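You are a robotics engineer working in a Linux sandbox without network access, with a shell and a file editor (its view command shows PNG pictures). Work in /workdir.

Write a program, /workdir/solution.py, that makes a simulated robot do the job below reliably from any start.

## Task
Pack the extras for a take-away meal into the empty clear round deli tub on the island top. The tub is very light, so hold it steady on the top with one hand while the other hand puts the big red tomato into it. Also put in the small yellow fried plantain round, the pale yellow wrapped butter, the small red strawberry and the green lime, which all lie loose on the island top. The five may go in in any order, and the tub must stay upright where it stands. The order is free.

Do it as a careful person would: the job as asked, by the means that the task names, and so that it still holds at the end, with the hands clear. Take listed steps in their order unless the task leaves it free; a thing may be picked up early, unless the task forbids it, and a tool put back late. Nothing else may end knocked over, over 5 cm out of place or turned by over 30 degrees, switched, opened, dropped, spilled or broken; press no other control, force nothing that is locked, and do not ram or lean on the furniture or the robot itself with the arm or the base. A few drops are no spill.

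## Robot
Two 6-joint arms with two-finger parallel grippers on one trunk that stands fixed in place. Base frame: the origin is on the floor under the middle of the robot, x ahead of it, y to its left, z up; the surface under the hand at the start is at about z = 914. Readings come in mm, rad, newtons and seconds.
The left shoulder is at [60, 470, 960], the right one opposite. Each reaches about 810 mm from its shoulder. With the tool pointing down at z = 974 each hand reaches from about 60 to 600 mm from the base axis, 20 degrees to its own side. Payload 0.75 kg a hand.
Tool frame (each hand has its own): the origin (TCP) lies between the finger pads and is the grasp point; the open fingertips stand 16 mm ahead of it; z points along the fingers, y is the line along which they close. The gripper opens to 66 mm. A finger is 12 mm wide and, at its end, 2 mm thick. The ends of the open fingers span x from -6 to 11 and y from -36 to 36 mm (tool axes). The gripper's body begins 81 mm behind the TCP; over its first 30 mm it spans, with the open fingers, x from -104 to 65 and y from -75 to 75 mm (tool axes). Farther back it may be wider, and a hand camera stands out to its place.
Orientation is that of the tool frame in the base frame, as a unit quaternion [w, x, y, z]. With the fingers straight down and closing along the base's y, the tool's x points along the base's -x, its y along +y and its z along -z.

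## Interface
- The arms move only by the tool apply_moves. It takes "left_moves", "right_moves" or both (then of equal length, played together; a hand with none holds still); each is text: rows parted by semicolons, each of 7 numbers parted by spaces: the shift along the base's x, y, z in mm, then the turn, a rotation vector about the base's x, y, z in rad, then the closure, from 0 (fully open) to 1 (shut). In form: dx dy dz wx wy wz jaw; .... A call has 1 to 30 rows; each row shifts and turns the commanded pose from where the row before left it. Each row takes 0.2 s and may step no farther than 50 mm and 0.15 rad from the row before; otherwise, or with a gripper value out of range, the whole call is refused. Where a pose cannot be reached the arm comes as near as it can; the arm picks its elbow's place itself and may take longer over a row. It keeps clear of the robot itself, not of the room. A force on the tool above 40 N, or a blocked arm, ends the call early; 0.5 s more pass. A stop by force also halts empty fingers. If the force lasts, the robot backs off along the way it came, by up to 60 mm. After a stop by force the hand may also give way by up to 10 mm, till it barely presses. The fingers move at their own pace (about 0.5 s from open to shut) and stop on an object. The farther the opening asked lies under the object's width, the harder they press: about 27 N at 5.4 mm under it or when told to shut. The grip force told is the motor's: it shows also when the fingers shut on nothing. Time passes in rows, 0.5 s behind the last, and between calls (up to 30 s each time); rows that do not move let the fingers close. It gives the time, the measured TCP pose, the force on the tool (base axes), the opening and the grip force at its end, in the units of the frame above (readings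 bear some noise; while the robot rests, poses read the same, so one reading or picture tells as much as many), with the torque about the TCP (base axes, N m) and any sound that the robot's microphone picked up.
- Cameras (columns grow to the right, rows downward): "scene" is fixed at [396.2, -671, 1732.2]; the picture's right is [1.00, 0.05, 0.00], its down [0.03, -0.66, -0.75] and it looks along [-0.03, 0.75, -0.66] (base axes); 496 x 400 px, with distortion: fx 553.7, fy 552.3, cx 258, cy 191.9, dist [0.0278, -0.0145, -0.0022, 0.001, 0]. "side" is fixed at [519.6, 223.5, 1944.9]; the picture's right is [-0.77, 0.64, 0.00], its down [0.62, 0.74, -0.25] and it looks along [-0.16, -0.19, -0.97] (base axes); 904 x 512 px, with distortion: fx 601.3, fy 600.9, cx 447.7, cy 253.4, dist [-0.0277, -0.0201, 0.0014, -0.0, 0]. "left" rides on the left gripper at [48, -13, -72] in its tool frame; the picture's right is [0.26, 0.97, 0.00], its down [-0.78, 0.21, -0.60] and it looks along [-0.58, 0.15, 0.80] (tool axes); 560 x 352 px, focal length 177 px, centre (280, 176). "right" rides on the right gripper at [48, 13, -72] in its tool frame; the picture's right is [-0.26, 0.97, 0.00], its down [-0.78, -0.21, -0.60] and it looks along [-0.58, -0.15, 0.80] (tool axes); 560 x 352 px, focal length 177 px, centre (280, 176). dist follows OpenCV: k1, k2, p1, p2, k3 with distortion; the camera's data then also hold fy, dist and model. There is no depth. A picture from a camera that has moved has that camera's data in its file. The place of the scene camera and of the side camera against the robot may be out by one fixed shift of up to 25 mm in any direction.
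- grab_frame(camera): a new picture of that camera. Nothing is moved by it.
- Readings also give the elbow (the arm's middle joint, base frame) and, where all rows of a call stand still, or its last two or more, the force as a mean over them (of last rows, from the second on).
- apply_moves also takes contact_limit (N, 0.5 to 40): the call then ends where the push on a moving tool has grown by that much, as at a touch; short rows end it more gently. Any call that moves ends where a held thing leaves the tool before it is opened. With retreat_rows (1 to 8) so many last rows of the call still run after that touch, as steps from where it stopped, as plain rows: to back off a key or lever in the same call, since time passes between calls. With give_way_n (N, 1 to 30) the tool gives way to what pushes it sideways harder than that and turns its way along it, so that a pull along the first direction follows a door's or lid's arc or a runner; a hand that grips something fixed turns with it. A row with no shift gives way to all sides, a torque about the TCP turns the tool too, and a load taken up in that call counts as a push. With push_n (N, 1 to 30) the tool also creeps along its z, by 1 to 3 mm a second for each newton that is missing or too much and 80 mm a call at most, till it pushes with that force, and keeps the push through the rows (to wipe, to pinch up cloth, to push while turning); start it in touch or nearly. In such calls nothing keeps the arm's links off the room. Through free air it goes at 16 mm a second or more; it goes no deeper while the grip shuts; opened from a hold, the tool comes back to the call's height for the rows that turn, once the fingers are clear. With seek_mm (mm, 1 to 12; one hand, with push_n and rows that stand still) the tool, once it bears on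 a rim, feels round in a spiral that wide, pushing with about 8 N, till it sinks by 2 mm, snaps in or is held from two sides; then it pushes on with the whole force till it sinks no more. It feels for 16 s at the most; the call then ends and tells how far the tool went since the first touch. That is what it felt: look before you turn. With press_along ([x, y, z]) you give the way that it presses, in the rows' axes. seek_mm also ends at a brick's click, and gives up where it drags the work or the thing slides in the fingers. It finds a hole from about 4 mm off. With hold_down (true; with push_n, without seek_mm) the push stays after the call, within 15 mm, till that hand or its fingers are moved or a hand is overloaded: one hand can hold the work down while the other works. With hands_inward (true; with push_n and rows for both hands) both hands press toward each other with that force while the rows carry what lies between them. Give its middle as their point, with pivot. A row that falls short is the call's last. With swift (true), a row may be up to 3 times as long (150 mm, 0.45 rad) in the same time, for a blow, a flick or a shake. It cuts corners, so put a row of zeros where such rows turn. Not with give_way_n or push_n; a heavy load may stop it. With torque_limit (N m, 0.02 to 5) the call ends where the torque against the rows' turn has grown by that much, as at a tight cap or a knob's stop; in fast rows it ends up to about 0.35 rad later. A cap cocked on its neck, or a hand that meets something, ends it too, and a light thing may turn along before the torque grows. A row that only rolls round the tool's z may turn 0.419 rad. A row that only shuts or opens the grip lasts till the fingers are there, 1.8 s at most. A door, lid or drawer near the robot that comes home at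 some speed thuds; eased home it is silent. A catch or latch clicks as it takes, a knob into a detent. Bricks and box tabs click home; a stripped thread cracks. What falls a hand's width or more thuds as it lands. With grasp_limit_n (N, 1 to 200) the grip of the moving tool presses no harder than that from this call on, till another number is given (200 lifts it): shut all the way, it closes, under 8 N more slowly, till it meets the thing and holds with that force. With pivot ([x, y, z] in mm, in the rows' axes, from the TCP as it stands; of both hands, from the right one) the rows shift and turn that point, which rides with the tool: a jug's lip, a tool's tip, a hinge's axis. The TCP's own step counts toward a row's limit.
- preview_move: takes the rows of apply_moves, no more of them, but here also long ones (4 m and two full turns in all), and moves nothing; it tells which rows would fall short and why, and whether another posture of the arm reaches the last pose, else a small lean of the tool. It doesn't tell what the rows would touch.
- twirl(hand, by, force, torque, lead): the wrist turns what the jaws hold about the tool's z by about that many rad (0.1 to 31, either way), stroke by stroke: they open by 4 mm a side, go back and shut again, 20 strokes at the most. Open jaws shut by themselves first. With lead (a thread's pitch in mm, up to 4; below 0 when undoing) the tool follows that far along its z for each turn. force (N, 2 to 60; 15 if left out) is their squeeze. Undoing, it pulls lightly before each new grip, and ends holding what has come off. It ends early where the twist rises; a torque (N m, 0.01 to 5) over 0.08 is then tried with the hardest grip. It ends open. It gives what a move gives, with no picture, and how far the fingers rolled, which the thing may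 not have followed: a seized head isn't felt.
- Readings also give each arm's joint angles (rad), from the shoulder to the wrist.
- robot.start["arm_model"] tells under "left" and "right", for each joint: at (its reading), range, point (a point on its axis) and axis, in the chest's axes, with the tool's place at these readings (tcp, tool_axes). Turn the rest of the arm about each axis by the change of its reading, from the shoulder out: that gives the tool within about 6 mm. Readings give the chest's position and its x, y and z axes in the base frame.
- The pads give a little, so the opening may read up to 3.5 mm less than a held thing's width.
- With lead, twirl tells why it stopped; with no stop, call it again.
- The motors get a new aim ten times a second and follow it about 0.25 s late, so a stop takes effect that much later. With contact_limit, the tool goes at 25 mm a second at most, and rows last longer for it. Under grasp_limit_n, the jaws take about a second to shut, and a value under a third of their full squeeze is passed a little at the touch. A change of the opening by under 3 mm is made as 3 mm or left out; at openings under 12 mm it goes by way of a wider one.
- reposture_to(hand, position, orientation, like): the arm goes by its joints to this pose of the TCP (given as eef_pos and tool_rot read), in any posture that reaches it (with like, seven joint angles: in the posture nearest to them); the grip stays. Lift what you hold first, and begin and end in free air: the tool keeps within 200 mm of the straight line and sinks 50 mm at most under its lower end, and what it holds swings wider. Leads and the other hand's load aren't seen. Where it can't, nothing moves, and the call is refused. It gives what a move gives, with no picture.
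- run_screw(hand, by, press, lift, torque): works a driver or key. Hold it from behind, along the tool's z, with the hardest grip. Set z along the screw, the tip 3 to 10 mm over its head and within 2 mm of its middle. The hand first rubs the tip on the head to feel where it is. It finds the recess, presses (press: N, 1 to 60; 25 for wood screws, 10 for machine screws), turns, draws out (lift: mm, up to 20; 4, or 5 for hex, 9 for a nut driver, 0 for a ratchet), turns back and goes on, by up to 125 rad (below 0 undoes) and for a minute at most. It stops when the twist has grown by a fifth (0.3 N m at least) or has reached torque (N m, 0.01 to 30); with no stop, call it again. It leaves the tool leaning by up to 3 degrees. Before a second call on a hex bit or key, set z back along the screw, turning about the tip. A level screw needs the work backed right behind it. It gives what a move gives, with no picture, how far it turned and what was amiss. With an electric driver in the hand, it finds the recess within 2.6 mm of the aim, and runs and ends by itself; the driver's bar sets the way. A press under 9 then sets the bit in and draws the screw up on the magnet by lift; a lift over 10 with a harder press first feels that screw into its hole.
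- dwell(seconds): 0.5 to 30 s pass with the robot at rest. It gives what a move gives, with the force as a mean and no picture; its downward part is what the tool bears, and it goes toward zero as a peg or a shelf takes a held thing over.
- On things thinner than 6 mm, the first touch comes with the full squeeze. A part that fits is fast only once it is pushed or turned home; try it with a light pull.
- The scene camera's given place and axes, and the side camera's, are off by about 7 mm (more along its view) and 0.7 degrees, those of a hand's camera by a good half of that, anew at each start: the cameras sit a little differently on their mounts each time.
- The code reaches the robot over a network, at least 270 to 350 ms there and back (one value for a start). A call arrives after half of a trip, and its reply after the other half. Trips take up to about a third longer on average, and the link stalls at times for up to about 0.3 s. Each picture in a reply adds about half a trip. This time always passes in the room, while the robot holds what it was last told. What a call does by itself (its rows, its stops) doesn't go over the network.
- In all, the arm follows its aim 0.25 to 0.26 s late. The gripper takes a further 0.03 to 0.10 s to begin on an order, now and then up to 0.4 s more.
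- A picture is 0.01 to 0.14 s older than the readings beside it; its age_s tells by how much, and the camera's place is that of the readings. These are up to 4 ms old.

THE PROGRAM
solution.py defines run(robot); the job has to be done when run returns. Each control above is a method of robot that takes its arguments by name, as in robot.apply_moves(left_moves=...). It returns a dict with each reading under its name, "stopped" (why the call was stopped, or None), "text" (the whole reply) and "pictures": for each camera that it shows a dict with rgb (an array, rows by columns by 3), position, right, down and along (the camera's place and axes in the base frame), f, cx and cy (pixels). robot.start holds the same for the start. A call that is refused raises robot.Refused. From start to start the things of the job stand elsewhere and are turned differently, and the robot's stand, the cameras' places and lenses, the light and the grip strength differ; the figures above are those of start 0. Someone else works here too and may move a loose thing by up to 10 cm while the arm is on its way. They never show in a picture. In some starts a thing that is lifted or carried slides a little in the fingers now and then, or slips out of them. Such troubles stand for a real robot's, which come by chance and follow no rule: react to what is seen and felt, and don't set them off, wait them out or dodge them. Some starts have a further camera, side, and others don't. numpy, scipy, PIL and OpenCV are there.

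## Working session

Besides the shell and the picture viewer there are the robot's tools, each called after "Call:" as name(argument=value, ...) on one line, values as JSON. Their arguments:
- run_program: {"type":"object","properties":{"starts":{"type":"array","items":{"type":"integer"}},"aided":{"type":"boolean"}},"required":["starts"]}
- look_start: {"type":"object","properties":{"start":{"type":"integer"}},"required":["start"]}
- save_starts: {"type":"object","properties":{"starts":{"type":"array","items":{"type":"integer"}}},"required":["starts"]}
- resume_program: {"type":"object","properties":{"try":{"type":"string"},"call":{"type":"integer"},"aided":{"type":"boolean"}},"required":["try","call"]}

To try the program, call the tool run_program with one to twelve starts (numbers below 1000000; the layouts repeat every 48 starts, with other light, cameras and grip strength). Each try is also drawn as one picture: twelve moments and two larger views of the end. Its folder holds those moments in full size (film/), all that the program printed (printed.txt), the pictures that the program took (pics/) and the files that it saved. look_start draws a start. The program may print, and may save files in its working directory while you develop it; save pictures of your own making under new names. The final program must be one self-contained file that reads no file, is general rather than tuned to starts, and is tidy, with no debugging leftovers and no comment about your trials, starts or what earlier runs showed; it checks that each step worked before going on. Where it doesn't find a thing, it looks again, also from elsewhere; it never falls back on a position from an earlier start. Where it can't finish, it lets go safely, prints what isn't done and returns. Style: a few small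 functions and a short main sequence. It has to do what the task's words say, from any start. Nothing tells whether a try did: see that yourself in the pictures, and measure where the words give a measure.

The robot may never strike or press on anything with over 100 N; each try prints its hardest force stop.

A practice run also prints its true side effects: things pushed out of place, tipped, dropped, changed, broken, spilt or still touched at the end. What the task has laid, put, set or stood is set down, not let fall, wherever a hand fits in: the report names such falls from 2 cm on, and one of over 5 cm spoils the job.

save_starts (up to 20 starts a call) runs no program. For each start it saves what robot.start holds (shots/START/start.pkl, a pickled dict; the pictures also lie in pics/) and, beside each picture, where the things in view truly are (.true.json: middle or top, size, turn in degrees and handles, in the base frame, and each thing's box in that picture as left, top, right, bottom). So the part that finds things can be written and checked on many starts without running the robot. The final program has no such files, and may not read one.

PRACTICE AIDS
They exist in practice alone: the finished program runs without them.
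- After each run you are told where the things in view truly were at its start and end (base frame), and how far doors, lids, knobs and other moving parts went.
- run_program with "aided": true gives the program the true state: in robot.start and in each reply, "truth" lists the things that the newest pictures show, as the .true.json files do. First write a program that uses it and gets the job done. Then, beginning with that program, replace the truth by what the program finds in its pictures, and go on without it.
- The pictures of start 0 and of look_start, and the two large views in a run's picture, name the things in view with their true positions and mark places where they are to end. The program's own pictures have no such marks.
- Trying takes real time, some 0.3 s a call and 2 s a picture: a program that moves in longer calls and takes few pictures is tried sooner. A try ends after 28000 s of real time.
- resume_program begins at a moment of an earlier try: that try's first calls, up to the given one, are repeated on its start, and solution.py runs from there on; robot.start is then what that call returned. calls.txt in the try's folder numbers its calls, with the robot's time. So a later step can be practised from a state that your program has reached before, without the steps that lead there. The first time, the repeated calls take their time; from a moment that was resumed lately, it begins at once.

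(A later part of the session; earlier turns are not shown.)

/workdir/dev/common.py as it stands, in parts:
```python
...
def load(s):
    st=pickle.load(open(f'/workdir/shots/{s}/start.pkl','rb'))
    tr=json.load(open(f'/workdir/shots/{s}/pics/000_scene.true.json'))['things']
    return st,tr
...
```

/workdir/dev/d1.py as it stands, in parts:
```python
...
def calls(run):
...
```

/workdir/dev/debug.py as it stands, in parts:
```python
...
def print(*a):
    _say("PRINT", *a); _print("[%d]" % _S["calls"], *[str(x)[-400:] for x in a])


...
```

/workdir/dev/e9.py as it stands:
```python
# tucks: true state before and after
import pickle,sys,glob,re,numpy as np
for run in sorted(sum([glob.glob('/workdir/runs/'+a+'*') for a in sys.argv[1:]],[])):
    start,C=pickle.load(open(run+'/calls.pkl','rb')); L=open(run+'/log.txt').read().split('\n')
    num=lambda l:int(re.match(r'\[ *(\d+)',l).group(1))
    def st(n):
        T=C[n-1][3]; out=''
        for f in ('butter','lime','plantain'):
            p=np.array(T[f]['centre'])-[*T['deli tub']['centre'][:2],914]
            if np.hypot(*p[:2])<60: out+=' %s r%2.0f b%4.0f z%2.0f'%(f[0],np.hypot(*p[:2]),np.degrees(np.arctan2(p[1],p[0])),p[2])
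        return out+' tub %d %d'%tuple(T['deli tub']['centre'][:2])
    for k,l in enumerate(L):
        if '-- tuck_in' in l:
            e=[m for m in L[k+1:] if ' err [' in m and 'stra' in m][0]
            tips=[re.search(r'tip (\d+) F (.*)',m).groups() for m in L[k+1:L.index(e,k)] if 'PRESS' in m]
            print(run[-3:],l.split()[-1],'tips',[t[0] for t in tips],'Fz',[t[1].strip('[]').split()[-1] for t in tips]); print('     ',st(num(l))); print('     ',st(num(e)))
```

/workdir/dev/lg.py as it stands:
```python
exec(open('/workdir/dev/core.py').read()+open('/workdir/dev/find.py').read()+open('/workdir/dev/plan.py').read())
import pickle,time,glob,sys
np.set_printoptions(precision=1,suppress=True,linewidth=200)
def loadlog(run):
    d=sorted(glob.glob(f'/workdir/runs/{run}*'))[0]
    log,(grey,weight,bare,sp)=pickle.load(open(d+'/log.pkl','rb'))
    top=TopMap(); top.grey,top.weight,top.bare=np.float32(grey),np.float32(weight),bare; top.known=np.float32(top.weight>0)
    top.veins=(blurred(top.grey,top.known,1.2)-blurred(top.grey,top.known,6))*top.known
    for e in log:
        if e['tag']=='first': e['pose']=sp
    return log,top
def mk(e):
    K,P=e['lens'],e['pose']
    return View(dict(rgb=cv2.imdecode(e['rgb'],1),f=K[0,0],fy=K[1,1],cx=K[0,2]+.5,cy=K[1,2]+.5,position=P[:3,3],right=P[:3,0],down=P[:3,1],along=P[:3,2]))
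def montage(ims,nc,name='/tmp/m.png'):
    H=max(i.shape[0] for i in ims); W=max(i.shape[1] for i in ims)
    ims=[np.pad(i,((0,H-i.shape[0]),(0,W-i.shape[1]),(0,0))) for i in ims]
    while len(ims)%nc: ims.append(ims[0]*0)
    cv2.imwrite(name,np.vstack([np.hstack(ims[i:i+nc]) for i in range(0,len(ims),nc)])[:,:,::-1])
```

Call:
run_program(starts=[180,192,212,260,146,152,214,189,148,141,164,200], aided=true)

```text
start 180: the program ran to its end; ended at 455 s after 254 calls; force stops 0; side effects: none; picture: runs/037_start180/film.png
truly, at the start (base frame, mm): empty deli tub middle [539.0, 98.0, 953.0], turned 161.0 degrees; tomato middle [422.0, 235.0, 938.0], turned 85.0 degrees; fried plantain round middle [345.0, 21.0, 928.0], turned -151.0 degrees; wrapped butter middle [424.0, -139.0, 945.0], turned 10.0 degrees; hulled strawberry middle [651.0, -232.0, 927.0], turned -106.0 degrees; lime middle [396.0, -349.0, 933.0], turned 46.0 degrees; kitchen timer dial middle [630.0, 768.0, 954.0], turned to 0.0 degrees (shut 0.0, open 270.0)
truly, at the end (base frame, mm): empty deli tub middle [559.0, 78.0, 953.0], turned 150.0 degrees; tomato middle [555.0, 90.0, 943.0], turned 176.0 degrees; fried plantain round middle [576.0, 107.0, 1001.0], turned -111.0 degrees; wrapped butter middle [569.0, 60.0, 985.0], turned 3.0 degrees; hulled strawberry middle [566.0, 49.0, 931.0], turned -111.0 degrees; lime middle [530.0, 91.0, 999.0], turned 137.0 degrees; lid middle [598.0, -525.0, 1032.0], turned 180.0 degrees; yogurt tub middle [598.0, -525.0, 974.0], turned 180.0 degrees; lid middle [683.0, -443.0, 1113.0], turned -170.0 degrees; kitchen scale tare button middle [644.0, 405.0, 933.0], slid to -0.0 (shut 0.0, open 2.0); oil bottle middle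 [683.0, -443.0, 1016.0], turned -170.0 degrees; empty blue sachet middle [510.0, -715.0, 925.0], turned -150.0 degrees; vacuum flask lid middle [684.0, -608.0, 1071.0], turned 155.0 degrees
truly, parts that move: kitchen timer dial turns from 0 (shut) to 270 (open) degrees: 0 at the start, 0 to 0 on the way, 0 at the end; lunch box drawer slides from 0 (shut) to 298 (open) mm: 0 at the start, 0 to 0 on the way, 0 at the end; kitchen scale tare button slides from 0 (shut) to 2 (open) mm: -0 at the start, -0 to -0 on the way, -0 at the end; probe thermometer on button slides from 0 (shut) to 3 (open) mm: -0 at the start, -0 to -0 on the way, -0 at the end; linen top drawer slides from 0 (shut) to 298 (open) mm: -0 at the start, -0 to -0 on the way, -0 at the end; cutlery top drawer slides from 0 (shut) to 298 (open) mm: 0 at the start, 0 to 0 on the way, 0 at the end

start 192: the program ran to its end; ended at 431 s after 237 calls; force stops 0; side effects: none; picture: runs/037_start192/film.png
truly, at the start (base frame, mm): empty deli tub middle [529.0, 170.0, 953.0], turned 136.0 degrees; tomato middle [384.0, 342.0, 938.0], turned 67.0 degrees; fried plantain round middle [392.0, 190.0, 928.0], turned -23.0 degrees; wrapped butter middle [456.0, 34.0, 945.0], turned 88.0 degrees; hulled strawberry middle [407.0, -147.0, 927.0], turned -29.0 degrees; lime middle [509.0, -140.0, 933.0], turned -121.0 degrees; lid middle [598.0, -475.0, 1032.0], turned 180.0 degrees; yogurt tub middle [598.0, -475.0, 974.0], turned 180.0 degrees; empty blue sachet middle [510.0, -665.0, 925.0], turned -150.0 degrees; lid middle [683.0, -393.0, 1113.0], turned -170.0 degrees; vacuum flask lid middle [684.0, -558.0, 1071.0], turned 155.0 degrees; folded salmon slice middle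 [517.0, -771.0, 981.0], turned 85.0 degrees; oil bottle middle [683.0, -393.0, 1016.0], turned -170.0 degrees; vacuum flask middle [685.0, -555.0, 989.0], turned 155.0 degrees; folded salmon slice middle [441.0, -841.0, 981.0], turned 164.0 degrees; cutlery top drawer middle [472.0, -545.0, 751.0], slid to 0.0 (shut 0.0, open 298.0)
truly, at the end (base frame, mm): empty deli tub middle [533.0, 168.0, 953.0], turned 133.0 degrees; tomato middle [529.0, 154.0, 942.0], turned 78.0 degrees; fried plantain round middle [549.0, 143.0, 977.0], turned -79.0 degrees; wrapped butter middle [539.0, 186.0, 995.0], turned -39.0 degrees; hulled strawberry middle [554.0, 185.0, 931.0], turned -3.0 degrees; lime middle [506.0, 160.0, 984.0], turned 43.0 degrees; lid middle [598.0, -475.0, 1032.0], turned 180.0 degrees; yogurt tub middle [598.0, -475.0, 974.0], turned 180.0 degrees; lid middle [683.0, -393.0, 1113.0], turned -170.0 degrees; kitchen scale tare button middle [644.0, 455.0, 933.0], slid to -0.0 (shut 0.0, open 2.0); oil bottle middle [683.0, -393.0, 1016.0], turned -170.0 degrees; vacuum flask lid middle [684.0, -558.0, 1071.0], turned 155.0 degrees; cutlery top drawer middle [472.0, -545.0, 751.0], slid to 0.0 (shut 0.0, open 298.0); folded salmon slice middle [461.0, -798.0, 979.0], turned 163.0 degrees; vacuum flask middle [685.0, -555.0, 989.0], turned 155.0 degrees
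truly, parts that move: cutlery top drawer slides from 0 (shut) to 298 (open) mm: 0 at the start, 0 to 0 on the way, 0 at the end; lunch box drawer slides from 0 (shut) to 298 (open) mm: 0 at the start, 0 to 0 on the way, 0 at the end; kitchen scale tare button slides from 0 (shut) to 2 (open) mm: -0 at the start, -0 to -0 on the way, -0 at the end; probe thermometer on button slides from 0 (shut) to 3 (open) mm: -0 at the start, -0 to -0 on the way, -0 at the end; linen top drawer slides from 0 (shut) to 298 (open) mm: -0 at the start, -0 to -0 on the way, -0 at the end

start 212: the program ran to its end; ended at 524 s after 284 calls; force stops 0; side effects: none; picture: runs/037_start212/film.png
truly, at the start (base frame, mm): empty deli tub middle [584.0, 32.0, 953.0], turned -118.0 degrees; tomato middle [387.0, 107.0, 938.0], turned 15.0 degrees; fried plantain round middle [526.0, -81.0, 928.0], turned -164.0 degrees; wrapped butter middle [426.0, -318.0, 945.0], turned 128.0 degrees; hulled strawberry middle [701.0, -197.0, 927.0], turned -132.0 degrees; lime middle [479.0, -208.0, 933.0], turned -21.0 degrees
truly, at the end (base frame, mm): empty deli tub middle [585.0, 19.0, 953.0], turned -126.0 degrees; tomato middle [581.0, 30.0, 942.0], turned -79.0 degrees; fried plantain round middle [620.0, 27.0, 1003.0], turned 61.0 degrees; wrapped butter middle [576.0, -5.0, 988.0], turned -89.0 degrees; hulled strawberry middle [599.0, -5.0, 931.0], turned -140.0 degrees; lime middle [592.0, 45.0, 986.0], turned 92.0 degrees; lid middle [648.0, -575.0, 1032.0], turned 180.0 degrees; yogurt tub middle [648.0, -575.0, 974.0], turned 180.0 degrees; lid middle [733.0, -493.0, 1113.0], turned -170.0 degrees
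truly, parts that move: lunch box drawer slides from 0 (shut) to 298 (open) mm: 0 at the start, 0 to 0 on the way, 0 at the end; kitchen scale tare button slides from 0 (shut) to 2 (open) mm: -0 at the start, -0 to -0 on the way, -0 at the end; probe thermometer on button slides from 0 (shut) to 3 (open) mm: -0 at the start, -0 to -0 on the way, -0 at the end; linen top drawer slides from 0 (shut) to 298 (open) mm: -0 at the start, -0 to -0 on the way, -0 at the end; cutlery top drawer slides from 0 (shut) to 298 (open) mm: 0 at the start, 0 to 0 on the way, 0 at the end

start 260: the program ran to its end; ended at 390 s after 216 calls; force stops 0; side effects: none; picture: runs/037_start260/film.png
truly, at the start (base frame, mm): empty deli tub middle [584.0, 32.0, 953.0], turned -118.0 degrees; tomato middle [387.0, 107.0, 938.0], turned 15.0 degrees; fried plantain round middle [526.0, -81.0, 928.0], turned -164.0 degrees; wrapped butter middle [426.0, -318.0, 945.0], turned 128.0 degrees; hulled strawberry middle [701.0, -197.0, 927.0], turned -132.0 degrees; lime middle [479.0, -208.0, 933.0], turned -21.0 degrees
truly, at the end (base frame, mm): empty deli tub middle [584.0, 24.0, 953.0], turned -113.0 degrees; tomato middle [584.0, 36.0, 942.0], turned -47.0 degrees; fried plantain round middle [595.0, 50.0, 977.0], turned -143.0 degrees; wrapped butter middle [589.0, 0.0, 992.0], turned -162.0 degrees; hulled strawberry middle [583.0, -2.0, 929.0], turned -106.0 degrees; lime middle [556.0, 29.0, 981.0], turned -134.0 degrees; lid middle [648.0, -575.0, 1032.0], turned 180.0 degrees; yogurt tub middle [648.0, -575.0, 974.0], turned 180.0 degrees; lid middle [733.0, -493.0, 1113.0], turned -170.0 degrees
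truly, parts that move: lunch box drawer slides from 0 (shut) to 298 (open) mm: 0 at the start, 0 to 0 on the way, 0 at the end; kitchen scale tare button slides from 0 (shut) to 2 (open) mm: -0 at the start, -0 to -0 on the way, -0 at the end; probe thermometer on button slides from 0 (shut) to 3 (open) mm: -0 at the start, -0 to -0 on the way, -0 at the end; linen top drawer slides from 0 (shut) to 298 (open) mm: -0 at the start, -0 to -0 on the way, -0 at the end

start 146: the program ran to its end; ended at 484 s after 275 calls; force stops 0; side effects: none; picture: runs/037_start146/film.png
truly, at the start (base frame, mm): empty deli tub middle [444.0, 72.0, 953.0], turned 37.0 degrees; tomato middle [374.0, 337.0, 938.0], turned -173.0 degrees; fried plantain round middle [292.0, 125.0, 928.0], turned 158.0 degrees; wrapped butter middle [343.0, -70.0, 945.0], turned -46.0 degrees; hulled strawberry middle [544.0, -149.0, 927.0], turned 125.0 degrees; lime middle [465.0, -211.0, 933.0], turned 51.0 degrees; lid middle [633.0, -343.0, 1113.0], turned -170.0 degrees; lunch box drawer middle [423.0, 85.0, 768.0], slid to 0.0 (shut 0.0, open 298.0); lid middle [548.0, -425.0, 1032.0], turned 180.0 degrees
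truly, at the end (base frame, mm): empty deli tub middle [446.0, 65.0, 953.0], turned 41.0 degrees; tomato middle [435.0, 67.0, 942.0], turned -72.0 degrees; fried plantain round middle [446.0, 94.0, 996.0], turned -24.0 degrees; wrapped butter middle [464.0, 48.0, 980.0], turned -85.0 degrees; hulled strawberry middle [479.0, 63.0, 933.0], turned 173.0 degrees; lime middle [422.0, 64.0, 987.0], turned 73.0 degrees; lid middle [548.0, -425.0, 1032.0], turned 180.0 degrees; yogurt tub middle [548.0, -425.0, 974.0], turned 180.0 degrees; empty blue sachet middle [460.0, -615.0, 925.0], turned -150.0 degrees; lid middle [633.0, -343.0, 1113.0], turned -170.0 degrees; vacuum flask lid middle [633.0, -508.0, 1071.0], turned 155.0 degrees; kitchen scale tare button middle [594.0, 505.0, 933.0], slid to -0.0 (shut 0.0, open 2.0); oil bottle middle [633.0, -343.0, 1016.0], turned -170.0 degrees; folded salmon slice middle [467.0, -721.0, 981.0], turned 85.0 degrees; folded salmon slice middle [411.0, -748.0, 979.0], turned 163.0 degrees; vacuum flask middle [635.0, -505.0, 989.0], turned 155.0 degrees
truly, parts that move: lunch box drawer slides from 0 (shut) to 298 (open) mm: 0 at the start, 0 to 0 on the way, 0 at the end; kitchen scale tare button slides from 0 (shut) to 2 (open) mm: -0 at the start, -0 to -0 on the way, -0 at the end; probe thermometer on button slides from 0 (shut) to 3 (open) mm: -0 at the start, -0 to -0 on the way, -0 at the end; cutlery top drawer slides from 0 (shut) to 298 (open) mm: 0 at the start, 0 to 0 on the way, 0 at the end
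[127] Setback: the butter slipped from the fingers

start 152: the program ran to its end; ended at 505 s after 275 calls; force stops 0; side effects: none; picture: runs/037_start152/film.png
truly, at the start (base frame, mm): empty deli tub middle [518.0, 38.0, 953.0], turned 122.0 degrees; tomato middle [425.0, 186.0, 938.0], turned 141.0 degrees; fried plantain round middle [399.0, -55.0, 928.0], turned -70.0 degrees; wrapped butter middle [474.0, -172.0, 945.0], turned 54.0 degrees; hulled strawberry middle [640.0, -236.0, 927.0], turned -99.0 degrees; lime middle [392.0, -313.0, 933.0], turned -39.0 degrees; kitchen timer start button middle [616.0, 631.0, 948.0], slid to -0.0 (shut 0.0, open 3.0); kitchen timer dial middle [630.0, 668.0, 954.0], turned to 0.0 degrees (shut 0.0, open 270.0); lunch box drawer middle [473.0, -115.0, 768.0], slid to 0.0 (shut 0.0, open 298.0)
truly, at the end (base frame, mm): empty deli tub middle [510.0, 33.0, 953.0], turned 126.0 degrees; tomato middle [511.0, 49.0, 942.0], turned 93.0 degrees; fried plantain round middle [525.0, 57.0, 993.0], turned 34.0 degrees; wrapped butter middle [487.0, 23.0, 976.0], turned 106.0 degrees; hulled strawberry middle [526.0, 10.0, 933.0], turned -119.0 degrees; lime middle [535.0, 25.0, 977.0], turned -75.0 degrees; lid middle [598.0, -625.0, 1032.0], turned 180.0 degrees; yogurt tub middle [598.0, -625.0, 974.0], turned 180.0 degrees; lid middle [683.0, -543.0, 1113.0], turned -170.0 degrees; kitchen scale tare button middle [644.0, 305.0, 933.0], slid to -0.0 (shut 0.0, open 2.0); kitchen timer start button middle [616.0, 631.0, 948.0], slid to -0.0 (shut 0.0, open 3.0); oil bottle middle [683.0, -543.0, 1016.0], turned -170.0 degrees
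truly, parts that move: kitchen timer start button slides from 0 (shut) to 3 (open) mm: -0 at the start, -0 to -0 on the way, -0 at the end; kitchen timer dial turns from 0 (shut) to 270 (open) degrees: 0 at the start, 0 to 0 on the way, 0 at the end; lunch box drawer slides from 0 (shut) to 298 (open) mm: 0 at the start, 0 to 0 on the way, 0 at the end; kitchen scale tare button slides from 0 (shut) to 2 (open) mm: -0 at the start, -0 to -0 on the way, -0 at the end; probe thermometer on button slides from 0 (shut) to 3 (open) mm: -0 at the start, -0 to -0 on the way, -0 at the end
[133] Setback: the butter slipped from the fingers

start 214: the program ran to its end; ended at 494 s after 302 calls; force stops 0; side effects: none; picture: runs/037_start214/film.png
truly, at the start (base frame, mm): empty deli tub middle [423.0, 148.0, 953.0], turned -8.0 degrees; tomato middle [353.0, 374.0, 938.0], turned 50.0 degrees; fried plantain round middle [309.0, 190.0, 928.0], turned -56.0 degrees; wrapped butter middle [293.0, -10.0, 945.0], turned -38.0 degrees; hulled strawberry middle [543.0, -128.0, 927.0], turned -129.0 degrees; lime middle [440.0, -245.0, 933.0], turned -65.0 degrees; lid middle [548.0, -425.0, 1032.0], turned 180.0 degrees; yogurt tub middle [548.0, -425.0, 974.0], turned 180.0 degrees; empty blue sachet middle [460.0, -615.0, 925.0], turned -150.0 degrees; vacuum flask lid middle [634.0, -508.0, 1071.0], turned 155.0 degrees; folded salmon slice middle [411.0, -748.0, 979.0], turned 163.0 degrees; folded salmon slice middle [467.0, -721.0, 981.0], turned 85.0 degrees; lid middle [633.0, -343.0, 1113.0], turned -170.0 degrees; folded salmon slice middle [445.0, -759.0, 987.0], turned 108.0 degrees; folded salmon slice middle [422.0, -752.0,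 956.0], turned 127.0 degrees; folded salmon slice middle [473.0, -738.0, 965.0], turned 116.0 degrees
truly, at the end (base frame, mm): empty deli tub middle [433.0, 140.0, 953.0], turned -2.0 degrees; tomato middle [437.0, 156.0, 943.0], turned 115.0 degrees; fried plantain round middle [409.0, 164.0, 1001.0], turned -24.0 degrees; wrapped butter middle [426.0, 120.0, 978.0], turned -42.0 degrees; hulled strawberry middle [412.0, 120.0, 931.0], turned -110.0 degrees; lime middle [460.0, 160.0, 998.0], turned 84.0 degrees; lid middle [548.0, -425.0, 1032.0], turned 180.0 degrees; yogurt tub middle [548.0, -425.0, 974.0], turned 180.0 degrees; empty blue sachet middle [460.0, -615.0, 925.0], turned -150.0 degrees; lid middle [633.0, -343.0, 1113.0], turned -170.0 degrees; vacuum flask lid middle [634.0, -508.0, 1071.0], turned 155.0 degrees; kitchen scale tare button middle [594.0, 505.0, 933.0], slid to -0.0 (shut 0.0, open 2.0); oil bottle middle [633.0, -343.0, 1016.0], turned -170.0 degrees; folded salmon slice middle [467.0, -721.0, 981.0], turned 85.0 degrees; folded salmon slice middle [411.0, -748.0, 979.0], turned 163.0 degrees; vacuum flask middle [635.0, -505.0, 989.0], turned 155.0 degrees
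truly, parts that move: lunch box drawer slides from 0 (shut) to 298 (open) mm: 0 at the start, 0 to 0 on the way, 0 at the end; kitchen scale tare button slides from 0 (shut) to 2 (open) mm: -0 at the start, -0 to -0 on the way, -0 at the end; probe thermometer on button slides from 0 (shut) to 3 (open) mm: -0 at the start, -0 to -0 on the way, -0 at the end; cutlery top drawer slides from 0 (shut) to 298 (open) mm: 0 at the start, 0 to 0 on the way, 0 at the end
[214] Setback: the plantain is not between the fingers

start 189: the program ran to its end; ended at 421 s after 227 calls; force stops 0; side effects: none; picture: runs/037_start189/film.png
truly, at the start (base frame, mm): empty deli tub middle [509.0, 108.0, 953.0], turned 140.0 degrees; tomato middle [361.0, 246.0, 938.0], turned 178.0 degrees; fried plantain round middle [408.0, -33.0, 928.0], turned -170.0 degrees; wrapped butter middle [491.0, -23.0, 945.0], turned 169.0 degrees; hulled strawberry middle [427.0, -111.0, 927.0], turned -66.0 degrees; lime middle [362.0, -308.0, 933.0], turned 53.0 degrees
truly, at the end (base frame, mm): empty deli tub middle [520.0, 111.0, 953.0], turned 139.0 degrees; tomato middle [516.0, 121.0, 942.0], turned -74.0 degrees; fried plantain round middle [505.0, 133.0, 988.0], turned -49.0 degrees; wrapped butter middle [541.0, 114.0, 991.0], turned -95.0 degrees; hulled strawberry middle [545.0, 99.0, 931.0], turned -41.0 degrees; lime middle [498.0, 98.0, 983.0], turned 144.0 degrees; lid middle [598.0, -525.0, 1032.0], turned 180.0 degrees; yogurt tub middle [598.0, -525.0, 974.0], turned 180.0 degrees; lid middle [683.0, -443.0, 1113.0], turned -170.0 degrees; kitchen scale tare button middle [644.0, 405.0, 933.0], slid to -0.0 (shut 0.0, open 2.0); oil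 bottle middle [683.0, -443.0, 1016.0], turned -170.0 degrees; empty blue sachet middle [510.0, -715.0, 925.0], turned -150.0 degrees; vacuum flask lid middle [683.0, -608.0, 1071.0], turned 155.0 degrees
truly, parts that move: lunch box drawer slides from 0 (shut) to 298 (open) mm: 0 at the start, 0 to 0 on the way, 0 at the end; kitchen scale tare button slides from 0 (shut) to 2 (open) mm: -0 at the start, -0 to -0 on the way, -0 at the end; probe thermometer on button slides from 0 (shut) to 3 (open) mm: -0 at the start, -0 to -0 on the way, -0 at the end; linen top drawer slides from 0 (shut) to 298 (open) mm: -0 at the start, -0 to -0 on the way, -0 at the end; cutlery top drawer slides from 0 (shut) to 298 (open) mm: 0 at the start, 0 to 0 on the way, 0 at the end

start 148: the program ran to its end; ended at 480 s after 254 calls; force stops 0; side effects: none; picture: runs/037_start148/film.png
truly, at the start (base frame, mm): empty deli tub middle [454.0, 56.0, 953.0], turned -161.0 degrees; tomato middle [309.0, 83.0, 938.0], turned 108.0 degrees; fried plantain round middle [339.0, -72.0, 928.0], turned 15.0 degrees; wrapped butter middle [297.0, -230.0, 945.0], turned 57.0 degrees; hulled strawberry middle [474.0, -418.0, 927.0], turned 144.0 degrees; lime middle [418.0, -252.0, 933.0], turned -125.0 degrees; kitchen timer start button middle [566.0, 581.0, 948.0], slid to -0.0 (shut 0.0, open 3.0); kitchen timer dial middle [580.0, 618.0, 954.0], turned to 0.0 degrees (shut 0.0, open 270.0); kitchen timer middle [590.0, 610.0, 929.0], turned -90.0 degrees; kitchen scale tare button middle [594.0, 255.0, 933.0], slid to -0.0 (shut 0.0, open 2.0); lunch box drawer middle [423.0, -165.0, 768.0], slid to 0.0 (shut 0.0, open 298.0)
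truly, at the end (base frame, mm): empty deli tub middle [467.0, 52.0, 953.0], turned -163.0 degrees; tomato middle [459.0, 62.0, 942.0], turned 37.0 degrees; fried plantain round middle [437.0, 44.0, 977.0], turned 78.0 degrees; wrapped butter middle [474.0, 30.0, 982.0], turned -57.0 degrees; hulled strawberry middle [493.0, 39.0, 931.0], turned 129.0 degrees; lime middle [461.0, 81.0, 986.0], turned -166.0 degrees; kitchen timer start button middle [566.0, 581.0, 948.0], slid to -0.0 (shut 0.0, open 3.0); lid middle [548.0, -675.0, 1032.0], turned 180.0 degrees; lid middle [633.0, -593.0, 1113.0], turned -170.0 degrees; yogurt tub middle [548.0, -675.0, 974.0], turned 180.0 degrees; kitchen scale tare button middle [594.0, 255.0, 933.0], slid to -0.0 (shut 0.0, open 2.0); kitchen timer middle [590.0, 610.0, 929.0], turned -90.0 degrees; oil bottle middle [633.0, -593.0, 1016.0], turned -170.0 degrees; probe thermometer on button middle [682.0, -447.0, 936.0], slid to -0.0 (shut 0.0, open 3.0)
truly, parts that move: kitchen timer start button slides from 0 (shut) to 3 (open) mm: -0 at the start, -0 to -0 on the way, -0 at the end; kitchen timer dial turns from 0 (shut) to 270 (open) degrees: 0 at the start, 0 to 0 on the way, 0 at the end; kitchen scale tare button slides from 0 (shut) to 2 (open) mm: -0 at the start, -0 to -0 on the way, -0 at the end; lunch box drawer slides from 0 (shut) to 298 (open) mm: 0 at the start, 0 to 0 on the way, 0 at the end; linen top drawer slides from 0 (shut) to 298 (open) mm: -0 at the start, -0 to -0 on the way, -0 at the end; probe thermometer on button slides from 0 (shut) to 3 (open) mm: -0 at the start, -0 to -0 on the way, -0 at the end

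start 141: the program ran to its end; ended at 411 s after 228 calls; force stops 0; side effects: none; picture: runs/037_start141/film.png
truly, at the start (base frame, mm): empty deli tub middle [509.0, 108.0, 953.0], turned 140.0 degrees; tomato middle [361.0, 246.0, 938.0], turned 178.0 degrees; fried plantain round middle [408.0, -33.0, 928.0], turned -170.0 degrees; wrapped butter middle [491.0, -23.0, 945.0], turned 169.0 degrees; hulled strawberry middle [427.0, -111.0, 927.0], turned -66.0 degrees; lime middle [362.0, -308.0, 933.0], turned 53.0 degrees; kitchen scale tare button middle [644.0, 405.0, 933.0], slid to -0.0 (shut 0.0, open 2.0)
truly, at the end (base frame, mm): empty deli tub middle [502.0, 112.0, 953.0], turned 145.0 degrees; tomato middle [490.0, 118.0, 942.0], turned -91.0 degrees; fried plantain round middle [492.0, 80.0, 995.0], turned -48.0 degrees; wrapped butter middle [521.0, 118.0, 988.0], turned -87.0 degrees; hulled strawberry middle [526.0, 96.0, 931.0], turned 7.0 degrees; lime middle [474.0, 117.0, 989.0], turned 146.0 degrees; lid middle [598.0, -525.0, 1032.0], turned 180.0 degrees; yogurt tub middle [598.0, -525.0, 974.0], turned 180.0 degrees; lid middle [683.0, -443.0, 1113.0], turned -170.0 degrees; kitchen scale tare button middle [644.0, 405.0, 933.0], slid to -0.0 (shut 0.0, open 2.0); oil bottle middle [683.0, -443.0, 1016.0], turned -170.0 degrees; empty blue sachet middle [510.0, -715.0, 925.0], turned -150.0 degrees; vacuum flask lid middle [683.0, -608.0, 1071.0], turned 155.0 degrees
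truly, parts that move: kitchen scale tare button slides from 0 (shut) to 2 (open) mm: -0 at the start, -0 to -0 on the way, -0 at the end; lunch box drawer slides from 0 (shut) to 298 (open) mm: 0 at the start, 0 to 0 on the way, 0 at the end; probe thermometer on button slides from 0 (shut) to 3 (open) mm: -0 at the start, -0 to -0 on the way, -0 at the end; cutlery top drawer slides from 0 (shut) to 298 (open) mm: 0 at the start, 0 to 0 on the way, 0 at the end; linen top drawer slides from 0 (shut) to 298 (open) mm: -0 at the start, -0 to -0 on the way, -0 at the end

start 164: the program ran to its end; ended at 418 s after 234 calls; force stops 0; side effects: none; picture: runs/037_start164/film.png
truly, at the start (base frame, mm): empty deli tub middle [584.0, 32.0, 953.0], turned -118.0 degrees; tomato middle [387.0, 107.0, 938.0], turned 15.0 degrees; fried plantain round middle [526.0, -81.0, 928.0], turned -164.0 degrees; wrapped butter middle [426.0, -318.0, 945.0], turned 128.0 degrees; hulled strawberry middle [701.0, -197.0, 927.0], turned -132.0 degrees; lime middle [479.0, -208.0, 933.0], turned -21.0 degrees
truly, at the end (base frame, mm): empty deli tub middle [587.0, 22.0, 953.0], turned -118.0 degrees; tomato middle [575.0, 28.0, 942.0], turned -71.0 degrees; fried plantain round middle [625.0, 40.0, 1009.0], turned -61.0 degrees; wrapped butter middle [598.0, 1.0, 977.0], turned -65.0 degrees; hulled strawberry middle [614.0, 26.0, 933.0], turned -144.0 degrees; lime middle [575.0, 46.0, 983.0], turned 56.0 degrees; lid middle [648.0, -575.0, 1032.0], turned 180.0 degrees; yogurt tub middle [648.0, -575.0, 974.0], turned 180.0 degrees
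truly, parts that move: lunch box drawer slides from 0 (shut) to 298 (open) mm: 0 at the start, 0 to 0 on the way, 0 at the end; kitchen scale tare button slides from 0 (shut) to 2 (open) mm: -0 at the start, -0 to -0 on the way, -0 at the end; probe thermometer on button slides from 0 (shut) to 3 (open) mm: -0 at the start, -0 to -0 on the way, -0 at the end; linen top drawer slides from 0 (shut) to 298 (open) mm: -0 at the start, -0 to -0 on the way, -0 at the end

start 200: the program ran to its end; ended at 390 s after 217 calls; force stops 0; side effects: none; picture: runs/037_start200/film.png
truly, at the start (base frame, mm): empty deli tub middle [518.0, 38.0, 953.0], turned 122.0 degrees; tomato middle [425.0, 186.0, 938.0], turned 141.0 degrees; fried plantain round middle [399.0, -55.0, 928.0], turned -70.0 degrees; wrapped butter middle [474.0, -172.0, 945.0], turned 54.0 degrees; hulled strawberry middle [640.0, -236.0, 927.0], turned -99.0 degrees; lime middle [392.0, -313.0, 933.0], turned -39.0 degrees; kitchen timer dial middle [630.0, 668.0, 954.0], turned to 0.0 degrees (shut 0.0, open 270.0)
truly, at the end (base frame, mm): empty deli tub middle [505.0, 42.0, 953.0], turned 117.0 degrees; tomato middle [511.0, 54.0, 942.0], turned -132.0 degrees; fried plantain round middle [514.0, 70.0, 984.0], turned 36.0 degrees; wrapped butter middle [484.0, 31.0, 981.0], turned 130.0 degrees; hulled strawberry middle [518.0, 15.0, 931.0], turned -132.0 degrees; lime middle [528.0, 31.0, 978.0], turned -87.0 degrees; lid middle [598.0, -625.0, 1032.0], turned 180.0 degrees; yogurt tub middle [598.0, -625.0, 974.0], turned 180.0 degrees; lid middle [683.0, -543.0, 1113.0], turned -170.0 degrees; oil bottle middle [683.0, -543.0, 1016.0], turned -170.0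 degrees
truly, parts that move: kitchen timer dial turns from 0 (shut) to 270 (open) degrees: 0 at the start, 0 to 0 on the way, 0 at the end; lunch box drawer slides from 0 (shut) to 298 (open) mm: 0 at the start, 0 to 0 on the way, 0 at the end; kitchen scale tare button slides from 0 (shut) to 2 (open) mm: -0 at the start, -0 to -0 on the way, -0 at the end; linen top drawer slides from 0 (shut) to 298 (open) mm: -0 at the start, -0 to -0 on the way, -0 at the end; probe thermometer on button slides from 0 (shut) to 3 (open) mm: -0 at the start, -0 to -0 on the way, -0 at the end; kitchen timer start button slides from 0 (shut) to 3 (open) mm: -0 at the start, -0 to -0 on the way, -0 at the end
```

```bash
cd /workdir/dev; python3 e7.py 037 | tail -14; for s in 180 192 212 260 146 152 214 189 148 141 164 200; do echo -n "$s: "; awk '/== pack butter/{f=1} /== pack lime/{f=0} f&&/jaw [a-z]* 0.0 ->/{printf "%s ", $(NF-1)} f&&/left the tool/{printf "SLIP "} f&&/put_in/{printf "put "}' ../runs/037_start$s/log.txt; echo -n " | tub "; grep -o "tub moved.*\]) " ../runs/037_start$s/log.txt | sed -E 's/.*\[([0-9.]+), ([0-9.]+), 953.0\].*/\1,\2/' | sed 's/\.0//g' | uniq | tr '\n' ' '; echo; done; python3 e9.py 037 | cut -c1-200
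```

```text
037_164 | s r27 b   8 z19 | t r13 b 153 z28 | b r24 b -62 z63 t 85 | l r27 b 117 z69 | p r42 b  25 z95 t 69
037_212 | s r28 b -60 z17 | t r12 b 110 z28 | b r26 b-111 z74 t 87 | l r27 b  75 z72 | p r36 b  13 z89 t133
037_214 | s r29 b-136 z17 | t r16 b  76 z29 | b r21 b-109 z64 t116 | l r34 b  37 z84 | p r34 b 135 z87 t 59
037_180 | s r30 b -76 z17 | t r13 b 108 z29 | b r21 b -61 z71 t108 | l r32 b 156 z85 | p r34 b  60 z87 t 54
037_146 | s r33 b  -3 z19 | t r11 b 170 z28 | b r25 b -43 z66 t 81 | l r24 b-178 z73 | p r29 b  90 z82 t 76
037_192 | s r27 b  39 z17 | t r15 b-106 z28 | b r19 b  72 z81 t 64 | l r28 b-163 z70 | p r30 b -57 z63 t 19
037_141 | s r29 b -34 z17 | t r13 b 153 z28 | b r20 b  18 z74 t 52 | l r28 b 170 z75 | p r34 b-107 z81 t 53
037_152 | s r28 b -55 z19 | t r16 b  86 z28 | b r25 b-157 z62 t150 | l r26 b -18 z63 | p r28 b  58 z79 t 57
037_260 | s r26 b -92 z15 | t r12 b  90 z28 | b r25 b -78 z78 t115 | l r28 b 170 z67 | p r28 b  67 z63 t 27
037_189 | s r28 b -26 z17 | t r11 b 112 z28 | b r21 b   8 z77 t 50 | l r26 b-149 z69 | p r27 b 124 z74 t 75
037_148 | s r29 b -27 z17 | t r13 b 129 z28 | b r23 b -72 z68 t 88 | l r30 b 102 z72 | p r31 b-165 z63 t 15
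037_200 | s r30 b -64 z17 | t r13 b  63 z28 | b r24 b-152 z67 t133 | l r25 b -26 z64 | p r29 b  72 z70 t101
12 mean [17. 28. 70. 72. 78.] sd [ 1.  0.  6.  7. 11.]
max [70. 72. 77. 78. 79. 81. 81. 82. 87. 87. 89. 95.]
180: 41.1 44.2 put  | tub 539,98 539,94 549,78 553,74 559,79 559,76 559,78 
192: 48.0 put  | tub 529,170 530,171 532,170 533,169 533,168 
212: 42.0 45.4 put  | tub 584,32 585,32 585,27 587,25 587,29 588,29 584,24 585,19 
260: 45.9 put  | tub 584,32 583,26 583,25 584,24 
146: 43.2 46.0 SLIP 42.4 45.0 put  | tub 444,72 448,74 443,75 444,75 443,69 446,65 
152: 41.6 44.0 45.6 put SLIP 62.4 put  | tub 518,38 516,34 511,35 510,34 509,33 510,33 
214: 43.5 45.6 put  | tub 423,148 427,143 430,138 429,138 430,141 434,139 433,140 
189: 45.8 put  | tub 509,108 512,108 506,109 514,106 513,107 520,111 521,111 520,111 
148: 43.8 45.0 put  | tub 454,56 456,58 450,58 460,53 461,51 467,52 
141: 45.5 put  | tub 509,108 504,112 505,112 505,111 504,113 502,112 
164: 43.2 45.6 put  | tub 584,32 586,29 587,26 586,24 586,22 587,22 
200: 42.2 44.4 put  | tub 518,38 519,35 515,36 507,43 505,42 
141 lime tips ['119', '108', '102', '94', '87'] Fz ['5.8', '4.5', '5.4', '7.', '5.']
       b r19 b  12 z74 l r26 b-143 z88 tub 505 111
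       b r19 b   9 z74 l r28 b 172 z76 tub 504 113
141 plantain tips ['105', '99', '98'] Fz ['7.1', '11.6', '11.5']
       b r20 b  11 z74 l r28 b 172 z76 p r34 b-109 z82 tub 504 113
       b r20 b  18 z74 l r28 b 170 z75 p r34 b-107 z81 tub 502 112
146 plantain tips ['115', '109', '104', '102', '99', '98'] Fz ['7.4', '4.6', '11.1', '9.4', '9.7', '12.2']
       b r24 b -42 z64 l r26 b 173 z73 p r32 b  86 z87 tub 443 69
       b r25 b -43 z66 l r24 b-178 z73 p r29 b  90 z82 tub 446 65
148 lime tips ['111', '106', '100', '94', '91', '90'] Fz ['7.1', '7.2', '11.4', '12.5', '12.7', '4.8']
       b r23 b -75 z66 l r31 b 109 z78 tub 461 51
       b r23 b -72 z68 l r30 b 102 z74 tub 467 52
148 plantain tips ['106', '97', '89', '84'] Fz ['7.', '8.2', '6.', '6.4']
       b r23 b -72 z69 l r30 b 102 z74 p r29 b-174 z76 tub 467 52
       b r23 b -72 z68 l r30 b 102 z72 p r31 b-165 z63 tub 467 52
152 plantain tips ['107', '98', '96', '95'] Fz ['6.6', '10.3', '11.6', '12.3']
       b r25 b-157 z61 l r26 b -11 z65 p r31 b  58 z83 tub 509 33
       b r25 b-157 z62 l r26 b -18 z63 p r28 b  58 z79 tub 510 33
164 plantain tips ['119', '118'] Fz ['9.9', '9.4']
       b r24 b -57 z63 l r27 b 117 z70 p r43 b  28 z95 tub 586 22
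       b r24 b -62 z63 l r27 b 117 z69 p r42 b  25 z95 tub 587 22
180 lime tips ['113', '108', '107'] Fz ['7.6', '9.2', '11.']
       b r21 b -61 z70 l r31 b 153 z87 tub 553 74
       b r21 b -61 z70 l r32 b 156 z85 tub 559 79
180 plantain tips ['113', '111', '111'] Fz ['10.9', '10.1', '13.4']
       b r20 b -63 z71 l r32 b 156 z86 p r34 b  60 z87 tub 559 76
       b r21 b -61 z71 l r32 b 156 z85 p r34 b  60 z87 tub 559 78
189 lime tips ['108', '101', '93', '86'] Fz ['5.4', '6.6', '6.8', '7.5']
       b r19 b   6 z75 l r26 b-159 z76 tub 513 107
       b r21 b   8 z78 l r25 b-153 z69 tub 520 111
189 plantain tips ['112', '103', '96', '95'] Fz ['6.4', '7.6', '10.7', '9.']
       b r21 b   8 z77 l r25 b-154 z69 p r28 b 125 z80 tub 521 111
       b r21 b   8 z77 l r26 b-149 z69 p r27 b 124 z74 tub 520 111
192 lime tips ['105', '98', '90'] Fz ['8.', '8.1', '10.5']
       b r19 b  72 z80 l r25 b-119 z77 tub 533 169
       b r19 b  72 z80 l r28 b-163 z70 tub 533 168
212 lime tips ['108', '105', '102', '101'] Fz ['7.3', '7.', '8.', '11.1']
       b r25 b -97 z72 l r28 b  77 z81 tub 587 29
       b r25 b -99 z72 l r27 b  86 z73 tub 588 29
212 plantain tips ['112', '109', '108'] Fz ['6.9', '8.3', '8.8']
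       b r27 b-103 z72 l r26 b  79 z72 p r35 b  18 z89 tub 584 24
       b r26 b-111 z74 l r27 b  75 z72 p r36 b  13 z89 tub 585 19
214 lime tips ['113', '103', '100', '100'] Fz ['7.4', '10.8', '13.7', '12.6']
       b r21 b-115 z65 l r34 b  34 z88 tub 429 138
       b r20 b-117 z65 l r33 b  35 z83 tub 430 141
214 plantain tips ['121', '112', '105', '104'] Fz ['7.', '6.2', '13.3', '17.7']
       b r21 b-113 z65 l r33 b  35 z84 p r35 b 134 z89 tub 434 139
       b r21 b-109 z64 l r34 b  37 z84 p r34 b 135 z87 tub 433 140
```

```bash
cd /workdir/dev; python3 e8.py lime 037; python3 e8.py plantain 037;  python3 e8.py butter 037; python3 - <<'E'
import pickle,numpy as np
s,C=pickle.load(open('../runs/037_start180/calls.pkl','rb')); last=None
for n,c in enumerate(C):
    if c[3]:
        p=np.array(c[3]['deli tub']['centre'][:2])
        if last is not None and np.abs(p-last).max()>2: print(n+1,p-last,c[3]['deli tub']['tilt'],end='; ')
        last=p
E
echo; awk '/-- put_in/{n++} n==3' ../runs/037_start180/log.txt | head -14 | cut -c1-220; python3 g1.py 037_start164 037_start180 037_start214 037_start212
```

```text
037_200 lean 46 rel r36 z 96 t 70 | rest r26 db  24 z64 t 43 opp  93 | end r25 z64 | max 70
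037_148 lean 50 rel r31 z 87 t 25 | rest r31 db  21 z78 t 41 opp 154 | end r30 z72 | max 72
037_189 lean 65 rel r22 z 87 t 56 | rest r26 db   5 z76 t 61 opp 127 | end r26 z69 | max 77
037_260 lean 55 rel r32 z 93 t 61 | rest r28 db  12 z67 t 69 opp  98 | end r28 z67 | max 78
037_152 lean 48 rel r28 z 92 t 85 | rest r24 db  22 z69 t 70 opp 105 | end r26 z63 | max 79
037_141 lean 51 rel r27 z 88 t 42 | rest r26 db  -2 z88 t 41 opp 116 | end r28 z75 | max 81
037_192 lean 15 rel r26 z 81 t 11 | rest r25 db  -6 z77 t 20 opp 164 | end r28 z70 | max 81
037_146 lean 40 rel r28 z 83 t 50 | rest r25 db  -7 z73 t 61 opp 176 | end r24 z73 | max 82
037_180 lean 60 rel r34 z 94 t 42 | rest r31 db  -2 z87 t 29 opp 143 | end r32 z85 | max 87
037_214 lean  8 rel r34 z 90 t 57 | rest r34 db  -4 z88 t 62 opp 131 | end r34 z84 | max 87
037_212 lean 48 rel r31 z 87 t 56 | rest r28 db  -1 z81 t 63 opp 141 | end r27 z72 | max 89
037_164 lean 54 rel r28 z 89 t 87 | rest r25 db -42 z71 t 43 opp 150 | end r27 z69 | max 95
037_200 lean 30 rel r33 z 86 t 55 | rest r29 db  10 z70 t101 opp 171 | end r29 z70 | max 70
037_148 lean 32 rel r30 z 91 t 47 | rest r29 db  12 z76 t  4 opp 123 | end r31 z63 | max 72
037_189 lean 52 rel r28 z 97 t 72 | rest r28 db  -3 z80 t 71 opp 167 | end r27 z74 | max 77
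037_260 lean 45 rel r30 z 98 t 23 | rest r28 db -11 z63 t 27 opp 157 | end r28 z63 | max 78
037_152 lean 45 rel r28 z 94 t 44 | rest r31 db -13 z83 t 54 opp 156 | end r28 z79 | max 79
037_141 lean 37 rel r32 z 92 t 57 | rest r34 db   7 z82 t 48 opp  82 | end r34 z81 | max 81
037_192 lean 26 rel r27 z 93 t 25 | rest r30 db  16 z63 t 19 opp 131 | end r30 z63 | max 81
037_146 lean 49 rel r32 z 92 t 77 | rest r32 db  -2 z87 t 68 opp  91 | end r29 z82 | max 82
037_180 lean 39 rel r34 z 97 t 40 | rest r34 db -19 z87 t 53 opp 124 | end r34 z87 | max 87
037_214 lean 33 rel r35 z 94 t 42 | rest r35 db   2 z89 t 63 opp 126 | end r34 z87 | max 87
037_212 lean 60 rel r33 z 95 t109 | rest r35 db  -3 z89 t115 opp  84 | end r36 z89 | max 89
037_164 lean 50 rel r36 z 93 t 55 | rest r43 db -18 z95 t 63 opp  54 | end r42 z95 | max 95
037_200 lean 48 rel r27 z 84 t 87 | rest r27 db   7 z83 t 93 opp  52 | end r24 z67 | max 70
037_148 lean 50 rel r26 z 80 t 87 | rest r23 db -12 z66 t 92 opp  28 | end r23 z68 | max 72
037_189 lean 48 rel r26 z 95 t 76 | rest r18 db  -3 z74 t 60 opp  37 | end r21 z77 | max 77
037_260 lean 59 rel r26 z 90 t 98 | rest r24 db -10 z78 t112 opp  15 | end r25 z78 | max 78
037_152 lean 50 rel r25 z103 t141 | rest r25 db -18 z61 t149 opp  57 | end r25 z62 | max 79
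037_141 lean 48 rel r22 z 93 t 76 | rest r19 db -16 z74 t 53 opp  33 | end r20 z74 | max 81
037_192 lean 58 rel r22 z 97 t 71 | rest r19 db -13 z80 t 55 opp  26 | end r19 z81 | max 81
037_146 lean 45 rel r26 z 86 t 90 | rest r23 db   0 z65 t 86 opp  39 | end r25 z66 | max 82
037_180 lean 65 rel r24 z 81 t112 | rest r21 db -10 z70 t105 opp   3 | end r21 z71 | max 87
037_214 lean 47 rel r25 z 83 t104 | rest r22 db -31 z65 t115 opp  12 | end r21 z64 | max 87
037_212 lean 59 rel r26 z 84 t 89 | rest r25 db  -7 z71 t 88 opp  33 | end r26 z74 | max 89
037_164 lean 60 rel r24 z 79 t 95 | rest r25 db   7 z65 t 86 opp  31 | end r24 z63 | max 95
91 [-1. -5.] 3; 135 [ 1. -9.] 0; 136 [ 0. -3.] 0; 137 [ 9. -4.] 0; 208 [ 0. -3.] 0; 
[128 231s] -- put_in right 
[131 239s]    look right jump [ 3.4 -5.2  5.4] [1.1 2.  0.4]
[132 239s]    tub moved 2.2 [ 5. -7.] tilt (0, 160.0, [539.0, 94.0, 953.0]) ['2.2/3.5', '2.5/3.7']
[133 243s]      moved err [3. 4. 3.] slack [-1.  1. -1.  1. -1. -1.]
[134 244s]      moved err [-1.2 -0.1 -7.7] slack [-1.   0.   0.2  1.   1.  -0.9]
[135 246s]      moved err [-0.4 -0.9 -1.3] slack [-1.  0.  1.  1. -1. -1.]
[136 247s]      moved err [ 1.9 -0.9 -1.2] slack [-0.5  0.   1.   1.  -1.  -1. ]
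[136 247s]    lowered right [ 15.1 -23.8  90.1] ang [  38.   53. -128.] err [ 1.9 -0.9 -1.2] [-1.5  1.8  0.6] F 29 load [ 17.8 -22.8  77.7] true [ 14. -20.  81.]
[137 248s]    jaw right 48.2 -> 48.3 0.5
[138 250s]      moved err [-1.1  1.4 -0.4] slack [-1.  0. -1. -1.  1.  1.]
[140 252s] -- check_packed right butter
[142 254s]    look right jump [ 0.2  1.5 -0.9] [ 0.1 -0.2 -0.2]
[143 254s]    tub moved 15.3 [ 3. -4.] tilt (0, 151.0, [549.0, 78.0, 953.0]) ['7.1/7.1', '4.3/4.8']
[143 254s] tub [552.  74.] err [ 3. -4.] tilt 0 | stra IN[ 18. -17.  15.]true[  8. -28.  17.] | toma IN[-5. 10. 35.]true[-6. 11. 29.] | butt IN[  7. -13.  63.]true[  9. -19.  70.] | lime e[ 1. -3.  1.] | plan e[ 3. -4. -
```

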